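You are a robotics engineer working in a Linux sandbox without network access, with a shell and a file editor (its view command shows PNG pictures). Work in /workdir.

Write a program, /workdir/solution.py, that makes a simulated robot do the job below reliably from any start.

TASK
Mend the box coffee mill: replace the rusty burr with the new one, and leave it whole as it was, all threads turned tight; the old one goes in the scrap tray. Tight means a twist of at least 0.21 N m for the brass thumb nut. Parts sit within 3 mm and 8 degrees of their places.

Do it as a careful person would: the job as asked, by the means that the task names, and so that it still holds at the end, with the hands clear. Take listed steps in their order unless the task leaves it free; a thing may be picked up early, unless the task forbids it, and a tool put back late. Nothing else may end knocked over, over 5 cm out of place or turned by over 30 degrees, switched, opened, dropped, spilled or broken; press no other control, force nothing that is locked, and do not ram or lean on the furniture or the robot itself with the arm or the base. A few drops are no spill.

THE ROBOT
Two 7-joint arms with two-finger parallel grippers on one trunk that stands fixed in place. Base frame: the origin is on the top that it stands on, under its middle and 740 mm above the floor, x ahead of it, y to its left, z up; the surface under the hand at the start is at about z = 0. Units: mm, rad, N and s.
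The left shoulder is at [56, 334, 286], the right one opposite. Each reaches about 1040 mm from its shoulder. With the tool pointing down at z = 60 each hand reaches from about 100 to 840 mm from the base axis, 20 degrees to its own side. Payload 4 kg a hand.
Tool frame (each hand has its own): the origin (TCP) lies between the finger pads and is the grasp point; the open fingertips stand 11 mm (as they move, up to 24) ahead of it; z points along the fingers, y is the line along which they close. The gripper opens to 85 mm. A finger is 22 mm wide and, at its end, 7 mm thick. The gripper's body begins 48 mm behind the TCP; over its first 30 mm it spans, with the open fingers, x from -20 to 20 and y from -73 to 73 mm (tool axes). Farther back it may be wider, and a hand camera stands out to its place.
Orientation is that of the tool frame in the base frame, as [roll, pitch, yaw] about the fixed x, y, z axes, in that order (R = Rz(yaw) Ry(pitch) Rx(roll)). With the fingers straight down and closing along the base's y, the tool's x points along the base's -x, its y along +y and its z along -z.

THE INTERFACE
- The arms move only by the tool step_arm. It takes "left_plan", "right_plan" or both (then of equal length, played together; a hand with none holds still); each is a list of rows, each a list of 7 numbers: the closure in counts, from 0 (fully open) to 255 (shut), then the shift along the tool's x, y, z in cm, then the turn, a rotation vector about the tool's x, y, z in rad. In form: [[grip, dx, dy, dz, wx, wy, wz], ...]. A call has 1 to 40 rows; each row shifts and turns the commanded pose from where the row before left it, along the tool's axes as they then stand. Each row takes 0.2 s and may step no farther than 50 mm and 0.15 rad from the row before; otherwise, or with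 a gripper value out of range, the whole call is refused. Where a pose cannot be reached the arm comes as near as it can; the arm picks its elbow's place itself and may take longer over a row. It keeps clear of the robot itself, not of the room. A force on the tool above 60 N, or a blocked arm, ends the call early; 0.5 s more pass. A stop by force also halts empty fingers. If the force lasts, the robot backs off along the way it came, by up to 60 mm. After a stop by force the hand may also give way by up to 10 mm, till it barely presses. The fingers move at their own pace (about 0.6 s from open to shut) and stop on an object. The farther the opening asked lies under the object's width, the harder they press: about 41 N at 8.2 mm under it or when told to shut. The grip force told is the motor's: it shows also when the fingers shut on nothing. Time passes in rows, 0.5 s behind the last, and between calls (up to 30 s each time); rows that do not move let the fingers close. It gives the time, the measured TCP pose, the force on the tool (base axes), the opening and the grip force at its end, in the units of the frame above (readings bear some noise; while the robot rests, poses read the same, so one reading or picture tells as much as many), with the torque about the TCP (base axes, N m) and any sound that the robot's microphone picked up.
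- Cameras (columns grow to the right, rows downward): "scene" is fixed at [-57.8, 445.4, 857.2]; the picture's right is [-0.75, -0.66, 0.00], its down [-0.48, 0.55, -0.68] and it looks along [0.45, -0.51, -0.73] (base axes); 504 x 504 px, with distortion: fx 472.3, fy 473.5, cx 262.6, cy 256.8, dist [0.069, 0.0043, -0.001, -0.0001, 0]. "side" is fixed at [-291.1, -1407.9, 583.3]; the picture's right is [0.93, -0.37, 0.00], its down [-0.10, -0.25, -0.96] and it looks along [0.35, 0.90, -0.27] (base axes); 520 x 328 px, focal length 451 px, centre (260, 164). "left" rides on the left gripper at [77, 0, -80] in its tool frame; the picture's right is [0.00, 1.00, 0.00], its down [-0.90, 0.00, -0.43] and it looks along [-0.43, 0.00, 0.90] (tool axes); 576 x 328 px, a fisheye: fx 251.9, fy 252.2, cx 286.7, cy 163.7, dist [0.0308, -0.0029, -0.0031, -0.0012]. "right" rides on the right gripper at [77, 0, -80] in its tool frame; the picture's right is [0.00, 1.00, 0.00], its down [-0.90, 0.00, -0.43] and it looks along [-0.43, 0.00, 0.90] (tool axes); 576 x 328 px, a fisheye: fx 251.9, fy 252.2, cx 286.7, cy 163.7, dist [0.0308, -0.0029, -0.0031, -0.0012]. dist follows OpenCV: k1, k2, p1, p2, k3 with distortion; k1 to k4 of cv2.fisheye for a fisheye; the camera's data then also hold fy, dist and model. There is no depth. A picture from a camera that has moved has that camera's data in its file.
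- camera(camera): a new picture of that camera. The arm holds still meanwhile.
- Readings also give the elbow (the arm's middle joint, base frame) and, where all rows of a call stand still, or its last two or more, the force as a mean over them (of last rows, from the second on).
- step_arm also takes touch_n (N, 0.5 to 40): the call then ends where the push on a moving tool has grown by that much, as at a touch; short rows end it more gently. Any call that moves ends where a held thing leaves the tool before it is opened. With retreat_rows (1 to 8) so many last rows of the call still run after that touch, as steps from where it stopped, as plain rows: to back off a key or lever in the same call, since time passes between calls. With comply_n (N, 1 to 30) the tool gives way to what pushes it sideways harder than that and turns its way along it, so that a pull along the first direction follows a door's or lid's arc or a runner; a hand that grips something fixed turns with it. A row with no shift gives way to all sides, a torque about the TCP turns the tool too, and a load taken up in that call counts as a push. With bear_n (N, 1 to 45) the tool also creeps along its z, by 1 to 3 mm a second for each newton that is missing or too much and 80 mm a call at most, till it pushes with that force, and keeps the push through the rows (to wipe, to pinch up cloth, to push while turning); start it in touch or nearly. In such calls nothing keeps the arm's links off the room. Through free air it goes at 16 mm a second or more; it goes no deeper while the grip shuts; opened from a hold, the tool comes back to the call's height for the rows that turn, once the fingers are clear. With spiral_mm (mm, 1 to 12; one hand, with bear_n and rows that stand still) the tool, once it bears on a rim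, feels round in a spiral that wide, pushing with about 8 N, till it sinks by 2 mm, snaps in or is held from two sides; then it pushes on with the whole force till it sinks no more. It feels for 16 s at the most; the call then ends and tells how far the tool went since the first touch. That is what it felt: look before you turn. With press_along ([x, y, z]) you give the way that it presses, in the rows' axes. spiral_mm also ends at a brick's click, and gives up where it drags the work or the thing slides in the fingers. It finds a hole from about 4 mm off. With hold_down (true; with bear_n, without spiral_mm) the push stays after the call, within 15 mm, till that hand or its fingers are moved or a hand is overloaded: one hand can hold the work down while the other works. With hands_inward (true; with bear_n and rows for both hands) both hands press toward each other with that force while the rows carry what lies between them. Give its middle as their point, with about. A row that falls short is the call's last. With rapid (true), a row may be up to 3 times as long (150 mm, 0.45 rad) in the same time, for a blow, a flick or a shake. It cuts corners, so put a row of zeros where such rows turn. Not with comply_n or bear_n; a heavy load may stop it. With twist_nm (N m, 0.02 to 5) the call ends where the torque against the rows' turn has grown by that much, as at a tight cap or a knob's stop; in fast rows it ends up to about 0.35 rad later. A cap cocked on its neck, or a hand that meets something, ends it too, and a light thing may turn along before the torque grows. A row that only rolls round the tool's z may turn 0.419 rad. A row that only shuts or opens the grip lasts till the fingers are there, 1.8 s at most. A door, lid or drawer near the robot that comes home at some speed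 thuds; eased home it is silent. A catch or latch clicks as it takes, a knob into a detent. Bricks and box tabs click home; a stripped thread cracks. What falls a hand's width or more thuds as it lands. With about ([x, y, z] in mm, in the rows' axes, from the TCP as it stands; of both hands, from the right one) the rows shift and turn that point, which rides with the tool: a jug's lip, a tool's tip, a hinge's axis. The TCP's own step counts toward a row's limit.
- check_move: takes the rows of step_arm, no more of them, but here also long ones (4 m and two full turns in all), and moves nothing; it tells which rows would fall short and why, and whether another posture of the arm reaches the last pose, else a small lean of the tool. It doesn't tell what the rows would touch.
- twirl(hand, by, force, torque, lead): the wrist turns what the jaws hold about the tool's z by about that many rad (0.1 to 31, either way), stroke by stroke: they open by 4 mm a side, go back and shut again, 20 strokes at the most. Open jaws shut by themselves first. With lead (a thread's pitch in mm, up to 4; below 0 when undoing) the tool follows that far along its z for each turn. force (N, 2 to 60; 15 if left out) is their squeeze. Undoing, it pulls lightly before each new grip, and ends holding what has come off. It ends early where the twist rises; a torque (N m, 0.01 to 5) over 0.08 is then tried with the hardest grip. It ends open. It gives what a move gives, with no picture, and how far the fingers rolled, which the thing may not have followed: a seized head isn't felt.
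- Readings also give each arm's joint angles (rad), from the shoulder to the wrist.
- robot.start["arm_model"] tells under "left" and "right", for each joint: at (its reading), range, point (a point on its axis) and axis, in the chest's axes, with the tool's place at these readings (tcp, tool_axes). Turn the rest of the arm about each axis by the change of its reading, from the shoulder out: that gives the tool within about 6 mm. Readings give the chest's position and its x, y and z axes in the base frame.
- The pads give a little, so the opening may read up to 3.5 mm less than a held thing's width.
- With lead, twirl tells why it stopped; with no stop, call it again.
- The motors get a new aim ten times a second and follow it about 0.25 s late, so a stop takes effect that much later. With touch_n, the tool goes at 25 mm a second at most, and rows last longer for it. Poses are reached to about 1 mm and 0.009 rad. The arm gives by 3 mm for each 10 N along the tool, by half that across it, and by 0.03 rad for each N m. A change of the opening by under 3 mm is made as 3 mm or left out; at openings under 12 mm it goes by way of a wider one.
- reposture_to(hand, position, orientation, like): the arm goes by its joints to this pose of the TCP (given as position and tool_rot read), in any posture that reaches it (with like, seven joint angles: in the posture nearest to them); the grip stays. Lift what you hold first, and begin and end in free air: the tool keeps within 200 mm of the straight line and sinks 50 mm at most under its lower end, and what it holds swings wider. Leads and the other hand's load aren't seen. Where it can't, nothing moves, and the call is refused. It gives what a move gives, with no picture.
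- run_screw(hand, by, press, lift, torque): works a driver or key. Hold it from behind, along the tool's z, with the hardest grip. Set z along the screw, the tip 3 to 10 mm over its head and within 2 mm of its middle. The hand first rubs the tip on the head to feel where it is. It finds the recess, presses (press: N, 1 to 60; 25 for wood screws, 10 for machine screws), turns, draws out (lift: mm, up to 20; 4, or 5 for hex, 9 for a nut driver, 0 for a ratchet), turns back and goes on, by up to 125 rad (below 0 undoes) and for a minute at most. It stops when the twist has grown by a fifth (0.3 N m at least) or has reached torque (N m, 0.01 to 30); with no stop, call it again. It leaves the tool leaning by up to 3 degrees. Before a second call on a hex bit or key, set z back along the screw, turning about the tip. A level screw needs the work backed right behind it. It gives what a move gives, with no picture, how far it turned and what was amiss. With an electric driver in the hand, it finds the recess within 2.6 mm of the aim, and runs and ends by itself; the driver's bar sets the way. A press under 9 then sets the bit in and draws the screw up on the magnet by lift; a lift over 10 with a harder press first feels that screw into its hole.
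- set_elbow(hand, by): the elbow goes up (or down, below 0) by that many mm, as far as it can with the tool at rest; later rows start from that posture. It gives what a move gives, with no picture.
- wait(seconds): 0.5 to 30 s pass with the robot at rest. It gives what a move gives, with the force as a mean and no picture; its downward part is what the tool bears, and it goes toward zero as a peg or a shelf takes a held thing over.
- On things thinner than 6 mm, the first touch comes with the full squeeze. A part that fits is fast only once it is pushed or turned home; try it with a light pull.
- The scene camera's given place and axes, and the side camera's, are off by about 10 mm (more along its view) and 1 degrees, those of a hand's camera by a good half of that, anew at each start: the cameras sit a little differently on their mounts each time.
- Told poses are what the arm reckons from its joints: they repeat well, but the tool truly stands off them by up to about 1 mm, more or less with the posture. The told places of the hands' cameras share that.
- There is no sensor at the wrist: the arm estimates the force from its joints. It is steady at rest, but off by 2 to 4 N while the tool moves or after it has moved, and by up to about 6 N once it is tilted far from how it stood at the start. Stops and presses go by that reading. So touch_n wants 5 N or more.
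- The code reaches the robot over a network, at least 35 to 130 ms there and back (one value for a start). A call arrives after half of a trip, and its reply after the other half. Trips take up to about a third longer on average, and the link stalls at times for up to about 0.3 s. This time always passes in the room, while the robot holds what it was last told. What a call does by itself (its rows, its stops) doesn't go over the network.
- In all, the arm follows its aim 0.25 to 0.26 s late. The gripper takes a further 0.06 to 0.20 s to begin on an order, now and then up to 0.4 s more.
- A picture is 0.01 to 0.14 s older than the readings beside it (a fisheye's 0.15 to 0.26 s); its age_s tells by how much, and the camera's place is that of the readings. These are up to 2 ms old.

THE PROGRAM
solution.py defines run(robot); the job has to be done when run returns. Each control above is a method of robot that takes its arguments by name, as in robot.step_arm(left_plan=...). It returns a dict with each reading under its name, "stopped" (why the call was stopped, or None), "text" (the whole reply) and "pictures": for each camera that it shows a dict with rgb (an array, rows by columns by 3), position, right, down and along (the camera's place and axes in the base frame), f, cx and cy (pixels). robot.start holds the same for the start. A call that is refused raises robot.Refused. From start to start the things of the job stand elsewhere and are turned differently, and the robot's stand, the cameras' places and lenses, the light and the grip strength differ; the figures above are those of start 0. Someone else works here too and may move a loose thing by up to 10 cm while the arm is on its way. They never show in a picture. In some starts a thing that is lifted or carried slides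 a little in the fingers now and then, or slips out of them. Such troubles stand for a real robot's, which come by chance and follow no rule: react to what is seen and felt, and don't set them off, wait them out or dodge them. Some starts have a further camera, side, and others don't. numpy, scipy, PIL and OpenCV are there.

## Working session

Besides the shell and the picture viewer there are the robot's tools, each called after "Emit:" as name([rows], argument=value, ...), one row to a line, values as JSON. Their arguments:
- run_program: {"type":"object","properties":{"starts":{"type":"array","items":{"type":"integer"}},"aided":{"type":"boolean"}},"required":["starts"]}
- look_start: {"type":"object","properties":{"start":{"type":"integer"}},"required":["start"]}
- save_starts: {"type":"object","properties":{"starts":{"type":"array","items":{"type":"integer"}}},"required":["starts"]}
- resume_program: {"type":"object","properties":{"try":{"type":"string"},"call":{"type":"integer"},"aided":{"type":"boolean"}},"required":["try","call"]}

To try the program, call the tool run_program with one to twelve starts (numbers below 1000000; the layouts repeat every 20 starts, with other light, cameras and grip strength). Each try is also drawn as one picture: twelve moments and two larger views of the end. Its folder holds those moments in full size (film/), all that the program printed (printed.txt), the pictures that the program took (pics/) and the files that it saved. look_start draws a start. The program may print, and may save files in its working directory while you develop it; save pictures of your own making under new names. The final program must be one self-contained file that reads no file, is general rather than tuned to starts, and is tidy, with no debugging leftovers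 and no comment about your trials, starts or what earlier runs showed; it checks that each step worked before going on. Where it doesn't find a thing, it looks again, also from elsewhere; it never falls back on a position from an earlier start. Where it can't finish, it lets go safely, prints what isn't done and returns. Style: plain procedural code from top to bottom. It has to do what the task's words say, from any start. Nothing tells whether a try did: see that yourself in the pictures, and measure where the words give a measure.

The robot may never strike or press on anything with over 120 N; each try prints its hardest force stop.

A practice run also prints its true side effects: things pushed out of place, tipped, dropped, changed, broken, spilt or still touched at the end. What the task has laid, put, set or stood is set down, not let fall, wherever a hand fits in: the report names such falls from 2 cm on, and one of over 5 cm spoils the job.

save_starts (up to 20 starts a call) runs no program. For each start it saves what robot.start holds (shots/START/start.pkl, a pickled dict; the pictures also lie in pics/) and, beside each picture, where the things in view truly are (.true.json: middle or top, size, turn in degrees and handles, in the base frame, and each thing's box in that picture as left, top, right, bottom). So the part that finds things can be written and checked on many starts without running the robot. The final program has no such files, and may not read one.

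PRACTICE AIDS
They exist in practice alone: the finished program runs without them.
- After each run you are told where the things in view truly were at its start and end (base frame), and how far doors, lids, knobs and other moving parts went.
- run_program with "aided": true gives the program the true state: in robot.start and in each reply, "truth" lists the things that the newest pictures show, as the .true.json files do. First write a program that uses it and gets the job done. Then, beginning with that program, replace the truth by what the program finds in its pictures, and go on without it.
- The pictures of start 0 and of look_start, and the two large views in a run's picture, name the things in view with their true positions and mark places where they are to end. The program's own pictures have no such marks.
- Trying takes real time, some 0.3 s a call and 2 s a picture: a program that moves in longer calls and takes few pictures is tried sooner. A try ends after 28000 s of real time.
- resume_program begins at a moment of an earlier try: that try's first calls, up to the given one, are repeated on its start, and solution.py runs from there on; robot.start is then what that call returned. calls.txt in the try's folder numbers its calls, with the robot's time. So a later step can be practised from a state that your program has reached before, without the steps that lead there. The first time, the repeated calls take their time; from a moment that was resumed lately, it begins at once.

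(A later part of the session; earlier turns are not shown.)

Emit:
run_program(starts=[12,17,1,2,6,7,9,11,13,15,16,18], aided=true)

```text
start 12: the program ran to its end; ended at 1640 s after 471 calls; force stops 0; side effects: none; picture: runs/026_start12/film.png
truly, at the start (base frame, mm): new burr middle [183.0, -49.0, 20.0], turned -168.0 degrees; grinding ring middle [265.0, 230.0, 79.0], turned -90.0 degrees; brass hopper middle [265.0, 230.0, 110.0], turned -90.0 degrees; spacer sleeve middle [265.0, 230.0, 118.0], turned -90.0 degrees; crank handle middle [265.0, 216.0, 149.0], turned -90.0 degrees; brass thumb nut middle [265.0, 230.0, 157.0], turned -90.0 degrees; scrap tray inside top [305.0, -100.0, 12.0], turned -90.0 degrees; scrap tray middle [305.0, -100.0, 20.0], turned -90.0 degrees; box coffee mill leaflet middle [562.0, 213.0, 133.0], turned -91.0 degrees; box mill body middle [265.0, 230.0, 84.0], turned -90.0 degrees
truly, at the end (base frame, mm): new burr middle [265.0, 231.0, 78.0], turned 173.0 degrees; grinding ring middle [264.0, 231.0, 79.0], turned -91.0 degrees; brass hopper middle [266.0, 230.0, 110.0], turned -89.0 degrees; spacer sleeve middle [265.0, 230.0, 118.0], turned -90.0 degrees; crank handle middle [192.0, -73.0, 18.0], turned 96.0 degrees; brass thumb nut middle [390.0, 139.0, 17.0], turned -34.0 degrees; rusty burr middle [305.0, -100.0, 24.0], turned -80.0 degrees; scrap tray inside top [305.0, -100.0, 12.0], turned -90.0 degrees; scrap tray middle [305.0, -100.0, 20.0], turned -90.0 degrees; box mill body middle [265.0, 230.0, 84.0], turned -90.0 degrees; box mill drawer middle [258.0, 230.0, 31.0], slid to 0.0 (shut 0.0, open 60.0); green board middle [285.0, 230.0, 4.0], turned -90.0 degrees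; blue napkin middle [284.0, -321.0, 25.0], its own corners [[300.0, -289.0, 1.0], [394.0, -329.0, 1.0], [316.0, -270.0, 36.0], [164.0, -302.0, 30.0]], 18% lying open
truly, parts that move: box mill drawer slides from 0 (shut) to 60 (open) mm: 0 at the start, 0 to 0 on the way, 0 at the end
[1|-1] TODO [('in', 'crank'), ('in', 'hopper'), ('in', 'crank')]
[358|30] FELL hopper in r 90 [ -54.7 -121.3   26. ] tilt 0
[485|45] FELL crank in r 8 [ -12.  -151.5   18. ] tilt 173
Not done, from putting the mill together with the new burr on: the crank could not be stood up
[1640|125] end real 3712

start 17: the program ran to its end; ended at 816 s after 365 calls; force stops 0; side effects: none; picture: runs/026_start17/film.png
truly, at the start (base frame, mm): new burr middle [265.0, -178.0, 20.0], turned 34.0 degrees; grinding ring middle [315.0, 80.0, 79.0], turned -90.0 degrees; brass hopper middle [315.0, 80.0, 110.0], turned -90.0 degrees; spacer sleeve middle [315.0, 80.0, 118.0], turned -90.0 degrees; crank handle middle [315.0, 66.0, 149.0], turned -90.0 degrees; brass thumb nut middle [315.0, 80.0, 157.0], turned -90.0 degrees; scrap tray inside top [355.0, -250.0, 12.0], turned -90.0 degrees; box coffee mill leaflet middle [612.0, 115.0, 133.0], turned -90.0 degrees; box mill body middle [315.0, 80.0, 84.0], turned -90.0 degrees; box mill drawer middle [308.0, 80.0, 31.0], slid to 0.0 (shut 0.0, open 60.0); green board middle [335.0, 80.0, 4.0], turned -90.0 degrees; scrap tray middle [355.0, -250.0, 20.0], turned -90.0 degrees; blue napkin middle [334.0, -471.0, 25.0], its own corners [[350.0, -439.0, 1.0], [444.0, -479.0, 1.0], [366.0, -420.0, 36.0], [214.0, -452.0, 30.0]], 18% lying open
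truly, at the end (base frame, mm): new burr middle [315.0, 80.0, 78.0], turned 23.0 degrees; grinding ring middle [314.0, 81.0, 79.0], turned -106.0 degrees; brass hopper middle [315.0, 80.0, 110.0], turned 30.0 degrees; spacer sleeve middle [315.0, 80.0, 118.0], turned -90.0 degrees; crank handle middle [316.0, 67.0, 148.0], turned -90.0 degrees; brass thumb nut middle [315.0, 80.0, 156.0], turned 14.0 degrees; rusty burr middle [354.0, -250.0, 24.0], turned -79.0 degrees; scrap tray inside top [355.0, -250.0, 12.0], turned -90.0 degrees; scrap tray middle [355.0, -250.0, 20.0], turned -90.0 degrees; blue napkin middle [334.0, -471.0, 25.0], its own corners [[350.0, -439.0, 1.0], [444.0, -479.0, 1.0], [366.0, -420.0, 36.0], [214.0, -452.0, 30.0]], 18% lying open; box mill body middle [315.0, 80.0, 84.0], turned -89.0 degrees; box mill drawer middle [309.0, 80.0, 31.0], slid to 0.0 (shut 0.0, open 60.0); green board middle [335.0, 80.0, 4.0], turned -90.0 degrees
truly, parts that move: box mill drawer slides from 0 (shut) to 60 (open) mm: 0 at the start, 0 to 0 on the way, 0 at the end
[3|-1] TODO [('in', 'nut'), ('in', 'hopper'), ('in', 'nut')]
[350|30] FELL hopper in r 117 [ -73.6 -123.6   26. ] tilt 0
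[560|53] FELL nut in r 110 [134.5  30.8  17. ] tilt 0
[611|60] FELL nut in r 93 [128.3  33.7  17. ] tilt 0
The mill is mended and the old burr lies in the scrap tray.
[816|70] end real 2258

start 1: the program ran to its end; ended at 773 s after 351 calls; force stops 0; side effects: none; picture: runs/026_start1/film.png
truly, at the start (base frame, mm): new burr middle [208.0, -63.0, 20.0], turned 28.0 degrees; grinding ring middle [265.0, 180.0, 79.0], turned -90.0 degrees; brass hopper middle [265.0, 180.0, 110.0], turned -90.0 degrees; spacer sleeve middle [265.0, 180.0, 118.0], turned -90.0 degrees; crank handle middle [265.0, 166.0, 149.0], turned -90.0 degrees; brass thumb nut middle [265.0, 180.0, 157.0], turned -90.0 degrees; scrap tray inside top [305.0, -150.0, 12.0], turned -90.0 degrees; scrap tray middle [305.0, -150.0, 20.0], turned -90.0 degrees; box coffee mill leaflet middle [559.0, 199.0, 133.0], turned -90.0 degrees; box mill body middle [265.0, 180.0, 84.0], turned -90.0 degrees; box mill drawer middle [258.0, 180.0, 31.0], slid to 0.0 (shut 0.0, open 60.0); green board middle [285.0, 180.0, 4.0], turned -90.0 degrees; instant coffee jar lid middle [870.0, 370.0, 256.0], turned 180.0 degrees
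truly, at the end (base frame, mm): new burr middle [264.0, 179.0, 78.0], turned 17.0 degrees; grinding ring middle [264.0, 179.0, 79.0], turned -89.0 degrees; brass hopper middle [265.0, 178.0, 110.0], turned -90.0 degrees; spacer sleeve middle [264.0, 179.0, 118.0], turned -90.0 degrees; crank handle middle [265.0, 165.0, 148.0], turned -89.0 degrees; brass thumb nut middle [264.0, 179.0, 156.0], turned 26.0 degrees; rusty burr middle [304.0, -152.0, 24.0], turned -80.0 degrees; scrap tray inside top [305.0, -150.0, 12.0], turned -90.0 degrees; scrap tray middle [305.0, -150.0, 20.0], turned -90.0 degrees; blue napkin middle [284.0, -371.0, 25.0], its own corners [[300.0, -339.0, 1.0], [394.0, -379.0, 1.0], [316.0, -320.0, 36.0], [164.0, -352.0, 30.0]], 18% lying open; box mill body middle [264.0, 179.0, 84.0], turned -89.0 degrees; box mill drawer middle [257.0, 179.0, 31.0], slid to 0.0 (shut 0.0, open 60.0); green board middle [285.0, 180.0, 4.0], turned -90.0 degrees
truly, parts that move: box mill drawer slides from 0 (shut) to 60 (open) mm: 0 at the start, 0 to 0 on the way, 0 at the end
[2|-1] TODO [('out', 'crank'), ('in', 'nut'), ('off', 'old burr')]
[182|10] FELL crank out r 96 [ 141. -148.   23.] tilt 0
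[323|21] FELL old burr off r 95 [-0.8  1.5 78. ] tilt 0
[576|54] FELL nut in r 101 [125.   35.3  17. ] tilt 0
The mill is mended and the old burr lies in the scrap tray.
[773|64] end real 2120

start 2: the program ran to its end; ended at 1049 s after 331 calls; force stops 0; side effects: none; picture: runs/026_start2/film.png
truly, at the start (base frame, mm): new burr middle [269.0, 14.0, 20.0], turned 86.0 degrees; grinding ring middle [315.0, 130.0, 79.0], turned -90.0 degrees; brass hopper middle [315.0, 130.0, 110.0], turned -90.0 degrees; spacer sleeve middle [315.0, 130.0, 118.0], turned -90.0 degrees; crank handle middle [315.0, 116.0, 149.0], turned -90.0 degrees; brass thumb nut middle [315.0, 130.0, 157.0], turned -90.0 degrees; scrap tray inside top [273.0, -176.0, 12.0], turned -171.0 degrees; box mill body middle [315.0, 130.0, 84.0], turned -90.0 degrees; scrap tray middle [273.0, -176.0, 20.0], turned -171.0 degrees; box mill drawer middle [308.0, 130.0, 31.0], slid to 0.0 (shut 0.0, open 60.0); green board middle [335.0, 130.0, 4.0], turned -90.0 degrees; box coffee mill leaflet middle [610.0, 118.0, 133.0], turned -90.0 degrees
truly, at the end (base frame, mm): new burr middle [359.0, -4.0, 29.0], turned -161.0 degrees; grinding ring middle [418.0, -160.0, 21.0], turned -119.0 degrees; brass hopper middle [419.0, -55.0, 26.0], turned -90.0 degrees; spacer sleeve middle [450.0, 95.0, 24.0], turned -75.0 degrees; crank handle middle [367.0, -27.0, 23.0], turned -124.0 degrees; brass thumb nut middle [435.0, 156.0, 17.0], turned -64.0 degrees; rusty burr middle [273.0, -176.0, 24.0], turned -89.0 degrees; scrap tray inside top [273.0, -176.0, 12.0], turned -171.0 degrees; scrap tray middle [273.0, -176.0, 20.0], turned -171.0 degrees; blue napkin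 middle [334.0, -421.0, 21.0], its own corners [[350.0, -389.0, 1.0], [442.0, -437.0, 1.0], [366.0, -369.0, 12.0], [211.0, -405.0, 31.0]], 18% lying open; box mill body middle [316.0, 130.0, 84.0], turned -89.0 degrees; box mill drawer middle [309.0, 130.0, 31.0], slid to 0.0 (shut 0.0, open 60.0); green board middle [335.0, 130.0, 4.0], turned -90.0 degrees
truly, parts that move: box mill drawer slides from 0 (shut) to 60 (open) mm: 0 at the start, 0 to 0 on the way, 0 at the end
[4|-1] TODO [('in', 'new burr'), ('in', 'nut'), ('in', 'new burr')]
[330|25] FELL new burr in r 16 [  19.1 -134.7   23. ] tilt 118
[621|48] FELL new burr in r 85 [  32.3 -130.2   29. ] tilt 43
Not done, from putting the mill together with the new burr on: the new burr is not to be seen
[1049|91] end real 2198

start 6: the program ran to its end; ended at 760 s after 278 calls; force stops 0; side effects: none; picture: runs/026_start6/film.png
truly, at the start (base frame, mm): new burr middle [206.0, -70.0, 20.0], turned 160.0 degrees; grinding ring middle [265.0, 180.0, 79.0], turned -90.0 degrees; brass hopper middle [265.0, 180.0, 110.0], turned -90.0 degrees; spacer sleeve middle [265.0, 180.0, 118.0], turned -90.0 degrees; crank handle middle [265.0, 166.0, 149.0], turned -90.0 degrees; brass thumb nut middle [265.0, 180.0, 157.0], turned -90.0 degrees; scrap tray inside top [305.0, -150.0, 12.0], turned -90.0 degrees; scrap tray middle [305.0, -150.0, 20.0], turned -90.0 degrees; box coffee mill leaflet middle [558.0, 231.0, 133.0], turned -90.0 degrees; box mill body middle [265.0, 180.0, 84.0], turned -90.0 degrees; box mill drawer middle [258.0, 180.0, 31.0], slid to 0.0 (shut 0.0, open 60.0); green board middle [285.0, 180.0, 4.0], turned -90.0 degrees
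truly, at the end (base frame, mm): new burr middle [265.0, 181.0, 78.0], turned 150.0 degrees; grinding ring middle [252.0, 333.0, 21.0], turned 80.0 degrees; brass hopper middle [209.0, 51.0, 26.0], turned -90.0 degrees; spacer sleeve middle [360.0, 96.0, 24.0], turned 166.0 degrees; crank handle middle [326.0, 22.0, 23.0], turned 8.0 degrees; brass thumb nut middle [396.0, 216.0, 17.0], turned -65.0 degrees; rusty burr middle [305.0, -151.0, 24.0], turned -80.0 degrees; scrap tray inside top [305.0, -150.0, 12.0], turned -90.0 degrees; box mill body middle [266.0, 180.0, 84.0], turned -90.0 degrees; box mill drawer middle [259.0, 180.0, 31.0], slid to 0.0 (shut 0.0, open 60.0); green board middle [285.0, 180.0, 4.0], turned -90.0 degrees; box coffee mill leaflet middle [558.0, 231.0, 133.0], turned -90.0 degrees
truly, parts that move: box mill drawer slides from 0 (shut) to 60 (open) mm: 0 at the start, 0 to 0 on the way, 0 at the end
[3|-1] TODO [('out', 'sleeve'), ('in', 'ring'), ('out', 'crank')]
[185|10] FELL crank out r 45 [ 81.  -47.8  20. ] tilt 107
[382|20] FELL sleeve out r 78 [ 13.  -16.7 134. ] tilt 133
[641|49] FELL ring in r 40 [153.9  26.4  32. ] tilt 151
Not done, from putting the mill together with the new burr on: there is no room to put the ring down
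[760|54] end real 1958

start 7: the program ran to its end; ended at 374 s after 164 calls; force stops 0; side effects: none; picture: runs/026_start7/film.png
truly, at the start (base frame, mm): new burr middle [213.0, -226.0, 20.0], turned -136.0 degrees; grinding ring middle [265.0, 80.0, 79.0], turned -90.0 degrees; brass hopper middle [265.0, 80.0, 110.0], turned -90.0 degrees; spacer sleeve middle [265.0, 80.0, 118.0], turned -90.0 degrees; crank handle middle [265.0, 66.0, 149.0], turned -90.0 degrees; brass thumb nut middle [265.0, 80.0, 157.0], turned -90.0 degrees; scrap tray inside top [305.0, -250.0, 12.0], turned -90.0 degrees; scrap tray middle [305.0, -250.0, 20.0], turned -90.0 degrees; box coffee mill leaflet middle [557.0, 22.0, 133.0], turned -90.0 degrees; box mill body middle [265.0, 80.0, 84.0], turned -90.0 degrees; box mill drawer middle [258.0, 80.0, 31.0], slid to 0.0 (shut 0.0, open 60.0); green board middle [285.0, 80.0, 4.0], turned -90.0 degrees; blue napkin middle [284.0, -471.0, 25.0], its own corners [[300.0, -439.0, 1.0], [394.0, -479.0, 1.0], [316.0, -420.0, 36.0], [164.0, -452.0, 30.0]], 18% lying open
truly, at the end (base frame, mm): new burr middle [240.0, -4.0, 23.0], turned -148.0 degrees; grinding ring middle [329.0, 246.0, 21.0], turned -87.0 degrees; brass hopper middle [360.0, -86.0, 26.0], turned -87.0 degrees; spacer sleeve middle [390.0, 50.0, 24.0], turned -87.0 degrees; crank handle middle [279.0, -67.0, 23.0], turned -118.0 degrees; brass thumb nut middle [388.0, 111.0, 17.0], turned -65.0 degrees; rusty burr middle [305.0, -250.0, 24.0], turned -69.0 degrees; scrap tray inside top [305.0, -250.0, 12.0], turned -90.0 degrees; box mill body middle [267.0, 79.0, 84.0], turned -87.0 degrees; box mill drawer middle [260.0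, 79.0, 31.0], slid to 0.0 (shut 0.0, open 60.0); green board middle [285.0, 80.0, 4.0], turned -90.0 degrees; scrap tray middle [305.0, -250.0, 20.0], turned -90.0 degrees; box coffee mill leaflet middle [557.0, 22.0, 133.0], turned -90.0 degrees
truly, parts that move: box mill drawer slides from 0 (shut) to 60 (open) mm: 0 at the start, 0 to 0 on the way, 0 at the end
[4|-1] TODO [('in', 'crank'), ('in', 'new burr'), ('out', 'old burr')]
[277|18] FELL old burr out r 50 [-0.5 -0.9 78. ] tilt 0
[325|24] FELL new burr in r 112 [-26.7 -83.5  23. ] tilt 118
Not done, from putting the mill together with the new burr on: the hand cannot get at the new burr
[374|29] end real 981

start 9: the program ran to its end; ended at 470 s after 165 calls; force stops 0; side effects: none; picture: runs/026_start9/film.png
truly, at the start (base frame, mm): new burr middle [191.0, 29.0, 20.0], turned -14.0 degrees; grinding ring middle [265.0, 180.0, 79.0], turned -90.0 degrees; brass hopper middle [265.0, 180.0, 110.0], turned -90.0 degrees; spacer sleeve middle [265.0, 180.0, 118.0], turned -90.0 degrees; crank handle middle [265.0, 166.0, 149.0], turned -90.0 degrees; brass thumb nut middle [265.0, 180.0, 157.0], turned -90.0 degrees; scrap tray inside top [305.0, -150.0, 12.0], turned -90.0 degrees; box coffee mill leaflet middle [557.0, 175.0, 133.0], turned -88.0 degrees; scrap tray middle [305.0, -150.0, 20.0], turned -90.0 degrees; box mill body middle [265.0, 180.0, 84.0], turned -90.0 degrees; box mill drawer middle [258.0, 180.0, 31.0], slid to 0.0 (shut 0.0, open 60.0); green board middle [285.0, 180.0, 4.0], turned -90.0 degrees; instant coffee jar lid middle [870.0, 370.0, 256.0], turned 180.0 degrees
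truly, at the end (base frame, mm): new burr middle [191.0, 29.0, 20.0], turned -14.0 degrees; grinding ring middle [266.0, 180.0, 79.0], turned -89.0 degrees; brass hopper middle [360.0, -11.0, 26.0], turned -89.0 degrees; spacer sleeve middle [390.0, 169.0, 24.0], turned -81.0 degrees; crank handle middle [293.0, 22.0, 23.0], turned -118.0 degrees; brass thumb nut middle [374.0, 5.0, 28.0], turned -108.0 degrees; rusty burr middle [266.0, 180.0, 78.0], turned -89.0 degrees; scrap tray inside top [305.0, -150.0, 12.0], turned -90.0 degrees; scrap tray middle [305.0, -150.0, 20.0], turned -90.0 degrees; box mill body middle [266.0, 180.0, 84.0], turned -89.0 degrees; box mill drawer middle [259.0, 180.0, 31.0], slid to 0.0 (shut 0.0, open 60.0); box coffee mill leaflet middle [557.0, 175.0, 133.0], turned -88.0 degrees; green board middle [285.0, 180.0, 4.0], turned -90.0 degrees; blue napkin middle [284.0, -371.0, 25.0], its own corners [[300.0, -339.0, 1.0], [394.0, -379.0, 1.0], [316.0, -320.0, 36.0], [164.0, -352.0, 30.0]], 18% lying open
truly, parts that move: box mill drawer slides from 0 (shut) to 60 (open) mm: 0 at the start, 0 to 0 on the way, 0 at the end
[2|-1] TODO [('in', 'nut'), ('out', 'old burr'), ('out', 'nut')]
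[166|8] FELL nut out r 28 [ 14.6  15.2 113. ] tilt 106
Not done, from taking the mill apart on: the hand cannot get at the nut
[470|40] end real 1195

start 11: the program ran to its end; ended at 869 s after 390 calls; force stops 0; side effects: none; picture: runs/026_start11/film.png
truly, at the start (base frame, mm): new burr middle [202.0, -157.0, 20.0], turned -64.0 degrees; grinding ring middle [265.0, 30.0, 79.0], turned -90.0 degrees; brass hopper middle [265.0, 30.0, 110.0], turned -90.0 degrees; spacer sleeve middle [265.0, 30.0, 118.0], turned -90.0 degrees; crank handle middle [265.0, 16.0, 149.0], turned -90.0 degrees; brass thumb nut middle [265.0, 30.0, 157.0], turned -90.0 degrees; rusty burr middle [265.0, 30.0, 78.0], turned -90.0 degrees; scrap tray inside top [222.0, -272.0, 12.0], turned 92.0 degrees; box coffee mill leaflet middle [559.0, 50.0, 133.0], turned -90.0 degrees; box mill body middle [265.0, 30.0, 84.0], turned -90.0 degrees; box mill drawer middle [258.0, 30.0, 31.0], slid to 0.0 (shut 0.0, open 60.0); green board middle [285.0, 30.0, 4.0], turned -90.0 degrees; blue napkin middle [284.0, -521.0, 25.0], its own corners [[300.0, -489.0, 1.0], [394.0, -529.0, 1.0], [316.0, -470.0, 36.0], [164.0, -502.0, 30.0]], 18% lying open
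truly, at the end (base frame, mm): new burr middle [266.0, 31.0, 78.0], turned -142.0 degrees; grinding ring middle [265.0, 31.0, 79.0], turned -107.0 degrees; brass hopper middle [265.0, 30.0, 110.0], turned -87.0 degrees; spacer sleeve middle [266.0, 30.0, 118.0], turned -85.0 degrees; crank handle middle [267.0, 17.0, 148.0], turned -86.0 degrees; brass thumb nut middle [266.0, 30.0, 156.0], turned 152.0 degrees; rusty burr middle [223.0, -270.0, 24.0], turned -69.0 degrees; scrap tray inside top [222.0, -272.0, 12.0], turned 92.0 degrees; scrap tray middle [222.0, -272.0, 20.0], turned 92.0 degrees; blue napkin middle [284.0, -521.0, 25.0], its own corners [[300.0, -489.0, 1.0], [394.0, -529.0, 1.0], [316.0, -470.0, 36.0], [164.0, -502.0, 30.0]], 18% lying open; box mill body middle [266.0, 30.0, 84.0], turned -89.0 degrees; box mill drawer middle [259.0, 30.0, 31.0], slid to 0.0 (shut 0.0, open 60.0); green board middle [285.0, 30.0, 4.0], turned -90.0 degrees
truly, parts that move: box mill drawer slides from 0 (shut) to 60 (open) mm: 0 at the start, 0 to 0 on the way, 0 at the end
[5|-1] TODO [('off', 'crank'), ('out', 'nut'), ('off', 'crank')]
[169|8] FELL nut out r 101 [82.8 14.5 17. ] tilt 0
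[215|13] FELL crank off r 101 [  1.  -15.2 148. ] tilt 4
[234|15] FELL crank off r 100 [  1.1 -14.9 148. ] tilt 4
The mill is mended and the old burr lies in the scrap tray.
[869|71] end real 2148

start 13: the program ran to its end; ended at 433 s after 154 calls; force stops 0; side effects: none; picture: runs/026_start13/film.png
truly, at the start (base frame, mm): new burr middle [195.0, -47.0, 20.0], turned -174.0 degrees; grinding ring middle [265.0, 130.0, 79.0], turned -90.0 degrees; brass hopper middle [265.0, 130.0, 110.0], turned -90.0 degrees; spacer sleeve middle [265.0, 130.0, 118.0], turned -90.0 degrees; crank handle middle [265.0, 116.0, 149.0], turned -90.0 degrees; brass thumb nut middle [265.0, 130.0, 157.0], turned -90.0 degrees; rusty burr middle [265.0, 130.0, 78.0], turned -90.0 degrees; scrap tray inside top [305.0, -200.0, 12.0], turned -90.0 degrees; box coffee mill leaflet middle [550.0, 130.0, 133.0], turned -90.0 degrees; box mill body middle [265.0, 130.0, 84.0], turned -90.0 degrees; box mill drawer middle [258.0, 130.0, 31.0], slid to 0.0 (shut 0.0, open 60.0); scrap tray middle [305.0, -200.0, 20.0], turned -90.0 degrees; green board middle [285.0, 130.0, 4.0], turned -90.0 degrees
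truly, at the end (base frame, mm): new burr middle [195.0, -47.0, 20.0], turned -174.0 degrees; grinding ring middle [266.0, 129.0, 79.0], turned -89.0 degrees; brass hopper middle [361.0, -56.0, 26.0], turned -89.0 degrees; spacer sleeve middle [375.0, 170.0, 24.0], turned -87.0 degrees; crank handle middle [295.0, -23.0, 23.0], turned -112.0 degrees; brass thumb nut middle [377.0, -43.0, 29.0], turned -74.0 degrees; rusty burr middle [266.0, 129.0, 78.0], turned -89.0 degrees; scrap tray inside top [305.0, -200.0, 12.0], turned -90.0 degrees; scrap tray middle [305.0, -200.0, 20.0], turned -90.0 degrees; box mill body middle [266.0, 129.0, 84.0], turned -89.0 degrees; box mill drawer middle [259.0, 129.0, 31.0], slid to 0.0 (shut 0.0, open 60.0); box coffee mill leaflet middle [550.0, 130.0, 133.0], turned -90.0 degrees; green board middle [285.0, 130.0, 4.0], turned -90.0 degrees; blue napkin middle [284.0, -421.0, 25.0], its own corners [[300.0, -389.0, 1.0], [394.0, -429.0, 1.0], [316.0, -370.0, 36.0], [164.0, -402.0, 30.0]], 18% lying open
truly, parts that move: box mill drawer slides from 0 (shut) to 60 (open) mm: 0 at the start, 0 to 0 on the way, 0 at the end
[3|-1] TODO [('in', 'new burr'), ('off', 'old burr'), ('out', 'nut')]
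[159|8] FELL nut out r 35 [ 17.3  12.2 113. ] tilt 99
Not done, from taking the mill apart on: the hand cannot get at the nut
[433|36] end real 1185

start 15: the program ran to its end; ended at 981 s after 405 calls; force stops 0; side effects: mill burr old was dropped, not set down; mill crank was dropped, not set down; mill nut was dropped, not set down; picture: runs/026_start15/film.png
truly, at the start (base frame, mm): new burr middle [237.0, 59.0, 20.0], turned -39.0 degrees; grinding ring middle [315.0, 230.0, 79.0], turned -90.0 degrees; brass hopper middle [315.0, 230.0, 110.0], turned -90.0 degrees; spacer sleeve middle [315.0, 230.0, 118.0], turned -90.0 degrees; crank handle middle [315.0, 216.0, 149.0], turned -90.0 degrees; brass thumb nut middle [315.0, 230.0, 157.0], turned -90.0 degrees; rusty burr middle [315.0, 230.0, 78.0], turned -90.0 degrees; scrap tray inside top [350.0, -16.0, 12.0], turned -145.0 degrees; scrap tray middle [350.0, -16.0, 20.0], turned -145.0 degrees; box mill body middle [315.0, 230.0, 84.0], turned -90.0 degrees; box mill drawer middle [308.0, 230.0, 31.0], slid to 0.0 (shut 0.0, open 60.0); green board middle [335.0, 230.0, 4.0], turned -90.0 degrees; box coffee mill leaflet middle [600.0, 230.0, 133.0], turned -90.0 degrees
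truly, at the end (base frame, mm): new burr middle [317.0, 230.0, 78.0], turned -49.0 degrees; grinding ring middle [316.0, 229.0, 79.0], turned -90.0 degrees; brass hopper middle [317.0, 229.0, 110.0], turned -88.0 degrees; spacer sleeve middle [317.0, 230.0, 118.0], turned -75.0 degrees; crank handle middle [317.0, 216.0, 148.0], turned -89.0 degrees; brass thumb nut middle [317.0, 229.0, 156.0], turned -118.0 degrees; rusty burr middle [348.0, -15.0, 24.0], turned -94.0 degrees; scrap tray inside top [350.0, -16.0, 12.0], turned -145.0 degrees; scrap tray middle [350.0, -16.0, 20.0], turned -145.0 degrees; blue napkin middle [334.0, -321.0, 25.0], its own corners [[350.0, -289.0, 1.0], [444.0, -329.0, 1.0], [366.0, -270.0, 36.0], [214.0, -302.0, 30.0]], 18% lying open; box mill body middle [317.0, 229.0, 84.0], turned -89.0 degrees; box mill drawer middle [310.0, 229.0, 31.0], slid to 0.0 (shut 0.0, open 60.0); green board middle [335.0, 230.0, 4.0], turned -90.0 degrees; box coffee mill leaflet middle [600.0, 230.0, 133.0], turned -90.0 degrees
truly, parts that move: box mill drawer slides from 0 (shut) to 60 (open) mm: 0 at the start, 0 to 0 on the way, 0 at the end
[2|-1] TODO [('in', 'nut'), ('out', 'crank'), ('out', 'old burr')]
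[192|10] FELL crank out r 125 [102.3 -79.8  19. ] tilt 90
[414|25] FELL old burr out r 13 [-1.5 -0.3 78. ] tilt 0
[593|51] FELL nut in r 22 [ 85.7 -26.8  22. ] tilt 90
The mill is mended and the old burr lies in the scrap tray.
[981|73] end real 2423

start 16: the program ran to its end; ended at 901 s after 400 calls; force stops 0; side effects: none; picture: runs/026_start16/film.png
truly, at the start (base frame, mm): new burr middle [215.0, 103.0, 20.0], turned 62.0 degrees; grinding ring middle [265.0, 230.0, 79.0], turned -90.0 degrees; brass hopper middle [265.0, 230.0, 110.0], turned -90.0 degrees; spacer sleeve middle [265.0, 230.0, 118.0], turned -90.0 degrees; crank handle middle [265.0, 216.0, 149.0], turned -90.0 degrees; brass thumb nut middle [265.0, 230.0, 157.0], turned -90.0 degrees; rusty burr middle [265.0, 230.0, 78.0], turned -90.0 degrees; scrap tray inside top [305.0, -100.0, 12.0], turned -90.0 degrees; scrap tray middle [305.0, -100.0, 20.0], turned -90.0 degrees; box coffee mill leaflet middle [558.0, 231.0, 133.0], turned -88.0 degrees; box mill body middle [265.0, 230.0, 84.0], turned -90.0 degrees; box mill drawer middle [258.0, 230.0, 31.0], slid to 0.0 (shut 0.0, open 60.0); green board middle [285.0, 230.0, 4.0], turned -90.0 degrees; blue napkin middle [284.0, -321.0, 25.0], its own corners [[300.0, -289.0, 1.0], [394.0, -329.0, 1.0], [316.0, -270.0, 36.0], [164.0, -302.0, 30.0]], 18% lying open
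truly, at the end (base frame, mm): new burr middle [266.0, 229.0, 78.0], turned 10.0 degrees; grinding ring middle [266.0, 229.0, 79.0], turned -60.0 degrees; brass hopper middle [266.0, 229.0, 110.0], turned -90.0 degrees; spacer sleeve middle [265.0, 229.0, 118.0], turned -90.0 degrees; crank handle middle [265.0, 215.0, 148.0], turned -91.0 degrees; brass thumb nut middle [265.0, 229.0, 156.0], turned -103.0 degrees; rusty burr middle [306.0, -101.0, 24.0], turned -80.0 degrees; scrap tray inside top [305.0, -100.0, 12.0], turned -90.0 degrees; scrap tray middle [305.0, -100.0, 20.0], turned -90.0 degrees; blue napkin middle [284.0, -321.0, 25.0], its own corners [[300.0, -289.0, 1.0], [394.0, -329.0, 1.0], [316.0, -270.0, 36.0], [164.0, -302.0, 30.0]], 18% lying open; box mill body middle [265.0, 229.0, 84.0], turned -91.0 degrees; box mill drawer middle [258.0, 229.0, 31.0], slid to 0.0 (shut 0.0, open 60.0); green board middle [285.0, 230.0, 4.0], turned -90.0 degrees
truly, parts that move: box mill drawer slides from 0 (shut) to 60 (open) mm: 0 at the start, 0 to 0 on the way, 0 at the end
[1|-1] TODO [('in', 'nut'), ('in', 'new burr'), ('out', 'crank')]
[181|10] FELL crank out r 17 [  0.1 -12.7 148. ] tilt 4
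[324|24] FELL new burr in r 110 [ -50.5 -119.    20. ] tilt 0
[509|50] FELL nut in r 30 [ 83.9 -38.9  22. ] tilt 90
The mill is mended and the old burr lies in the scrap tray.
[900|72] end real 2168

start 18: the program ran to its end; ended at 632 s after 321 calls; force stops 0; side effects: none; picture: runs/026_start18/film.png
truly, at the start (base frame, mm): new burr middle [243.0, -157.0, 20.0], turned 136.0 degrees; grinding ring middle [315.0, 130.0, 79.0], turned -90.0 degrees; brass hopper middle [315.0, 130.0, 110.0], turned -90.0 degrees; spacer sleeve middle [315.0, 130.0, 118.0], turned -90.0 degrees; crank handle middle [315.0, 116.0, 149.0], turned -90.0 degrees; brass thumb nut middle [315.0, 130.0, 157.0], turned -90.0 degrees; scrap tray inside top [355.0, -200.0, 12.0], turned -90.0 degrees; box mill body middle [315.0, 130.0, 84.0], turned -90.0 degrees; box coffee mill leaflet middle [608.0, 146.0, 133.0], turned -91.0 degrees; box mill drawer middle [308.0, 130.0, 31.0], slid to 0.0 (shut 0.0, open 60.0); green board middle [335.0, 130.0, 4.0], turned -90.0 degrees; scrap tray middle [355.0, -200.0, 20.0], turned -90.0 degrees
truly, at the end (base frame, mm): new burr middle [315.0, 130.0, 78.0], turned 116.0 degrees; grinding ring middle [316.0, 130.0, 79.0], turned -89.0 degrees; brass hopper middle [316.0, 129.0, 110.0], turned -89.0 degrees; spacer sleeve middle [315.0, 130.0, 118.0], turned -90.0 degrees; crank handle middle [315.0, 116.0, 148.0], turned -90.0 degrees; brass thumb nut middle [315.0, 129.0, 156.0], turned 118.0 degrees; rusty burr middle [354.0, -198.0, 24.0], turned -78.0 degrees; scrap tray inside top [355.0, -200.0, 12.0], turned -90.0 degrees; scrap tray middle [355.0, -200.0, 20.0], turned -90.0 degrees; blue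 napkin middle [334.0, -421.0, 25.0], its own corners [[350.0, -389.0, 1.0], [444.0, -429.0, 1.0], [366.0, -370.0, 36.0], [214.0, -402.0, 30.0]], 18% lying open; box mill body middle [315.0, 129.0, 84.0], turned -89.0 degrees; box mill drawer middle [308.0, 129.0, 31.0], slid to 0.0 (shut 0.0, open 60.0); green board middle [335.0, 130.0, 4.0], turned -90.0 degrees
truly, parts that move: box mill drawer slides from 0 (shut) to 60 (open) mm: 0 at the start, 0 to 0 on the way, 0 at the end
[4|-1] TODO [('out', 'nut'), ('off', 'crank'), ('off', 'crank')]
[161|8] FELL nut out r 69 [99.4 28.9 17. ] tilt 0
[210|14] FELL crank off r 37 [  0.7 -14.2 148. ] tilt 4
[228|16] FELL crank off r 75 [ -1.  -13.9 161. ] tilt 7
The mill is mended and the old burr lies in the scrap tray.
[632|53] end real 1732
```

```bash
cd /workdir && ls && wc -l src/*.py && cat build.sh && cat tr && cat ed.py
```

```text
bak
build.sh
cg.py
crops.py
dry.py
dump.py
e.py
ed.py
loc.py
loc2.py
mont.py
pics
runs
shots
solution.py
src
start0
t1.py
t10.py
t11.py
t12.py
t2.py
t3.py
t4.py
t5.py
t6.py
t7.py
t8.py
t9.py
tab.py
tq.py
tr
vlib.py
xlib.py
   239 src/aided.py
    31 src/drops.py
    28 src/exp_t.py
  1684 src/main.py
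   189 src/p1_shapes.py
   182 src/p2_pictures.py
   259 src/p3_arm.py
   236 src/p4_find.py
   158 src/p4b_lost.py
   660 src/p5_job.py
    37 src/slips.py
    77 src/tail.py
  3780 total
#!/bin/bash
cd /workdir/src; cat p1_shapes.py p2_pictures.py p3_arm.py p4_find.py p4b_lost.py p5_job.py > main.py
if [ "$1" = final ]; then cp main.py ../solution.py; else cat main.py tail.py $1 > ../solution.py; fi
python -m pyflakes main.py 2>/dev/null; python -c "import ast;ast.parse(open('../solution.py').read())"; wc -l ../solution.py
#!/bin/bash
# tr run_dir from_pattern lines
sed -n "/$2/,\$p" runs/$1/trace.txt | grep -E '^\[[0-9]+\|' | grep -v -E "travel|look_round|> put_down|> approach|< approach|free_spot|spot_tray|> hunt|> pick_up|> set_aside|< set_aside|> rescue|< rescue.*True|check_mill  True|roll  |bear  " | sed 's/np.float64//g; s/np.int64//g; s/array//g; s/  */ /g' | cut -c1-170 | head -${3:-40}
p1,p2,p3,p4,p4b,p5=['/workdir/src/'+n+'.py' for n in ('p1_shapes','p2_pictures','p3_arm','p4_find','p4b_lost','p5_job')]
def sub(f,a,b):
    s=open(f).read(); assert s.count(a)==1,(f,a,s.count(a)); open(f,'w').write(s.replace(a,b))
def between(f,a,z,b):
    s=open(f).read(); assert s.count(a)==1,(f,a,s.count(a)); i=s.index(a); j=s.index(z,i+len(a)); open(f,'w').write(s[:i]+b+s[j:])
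```

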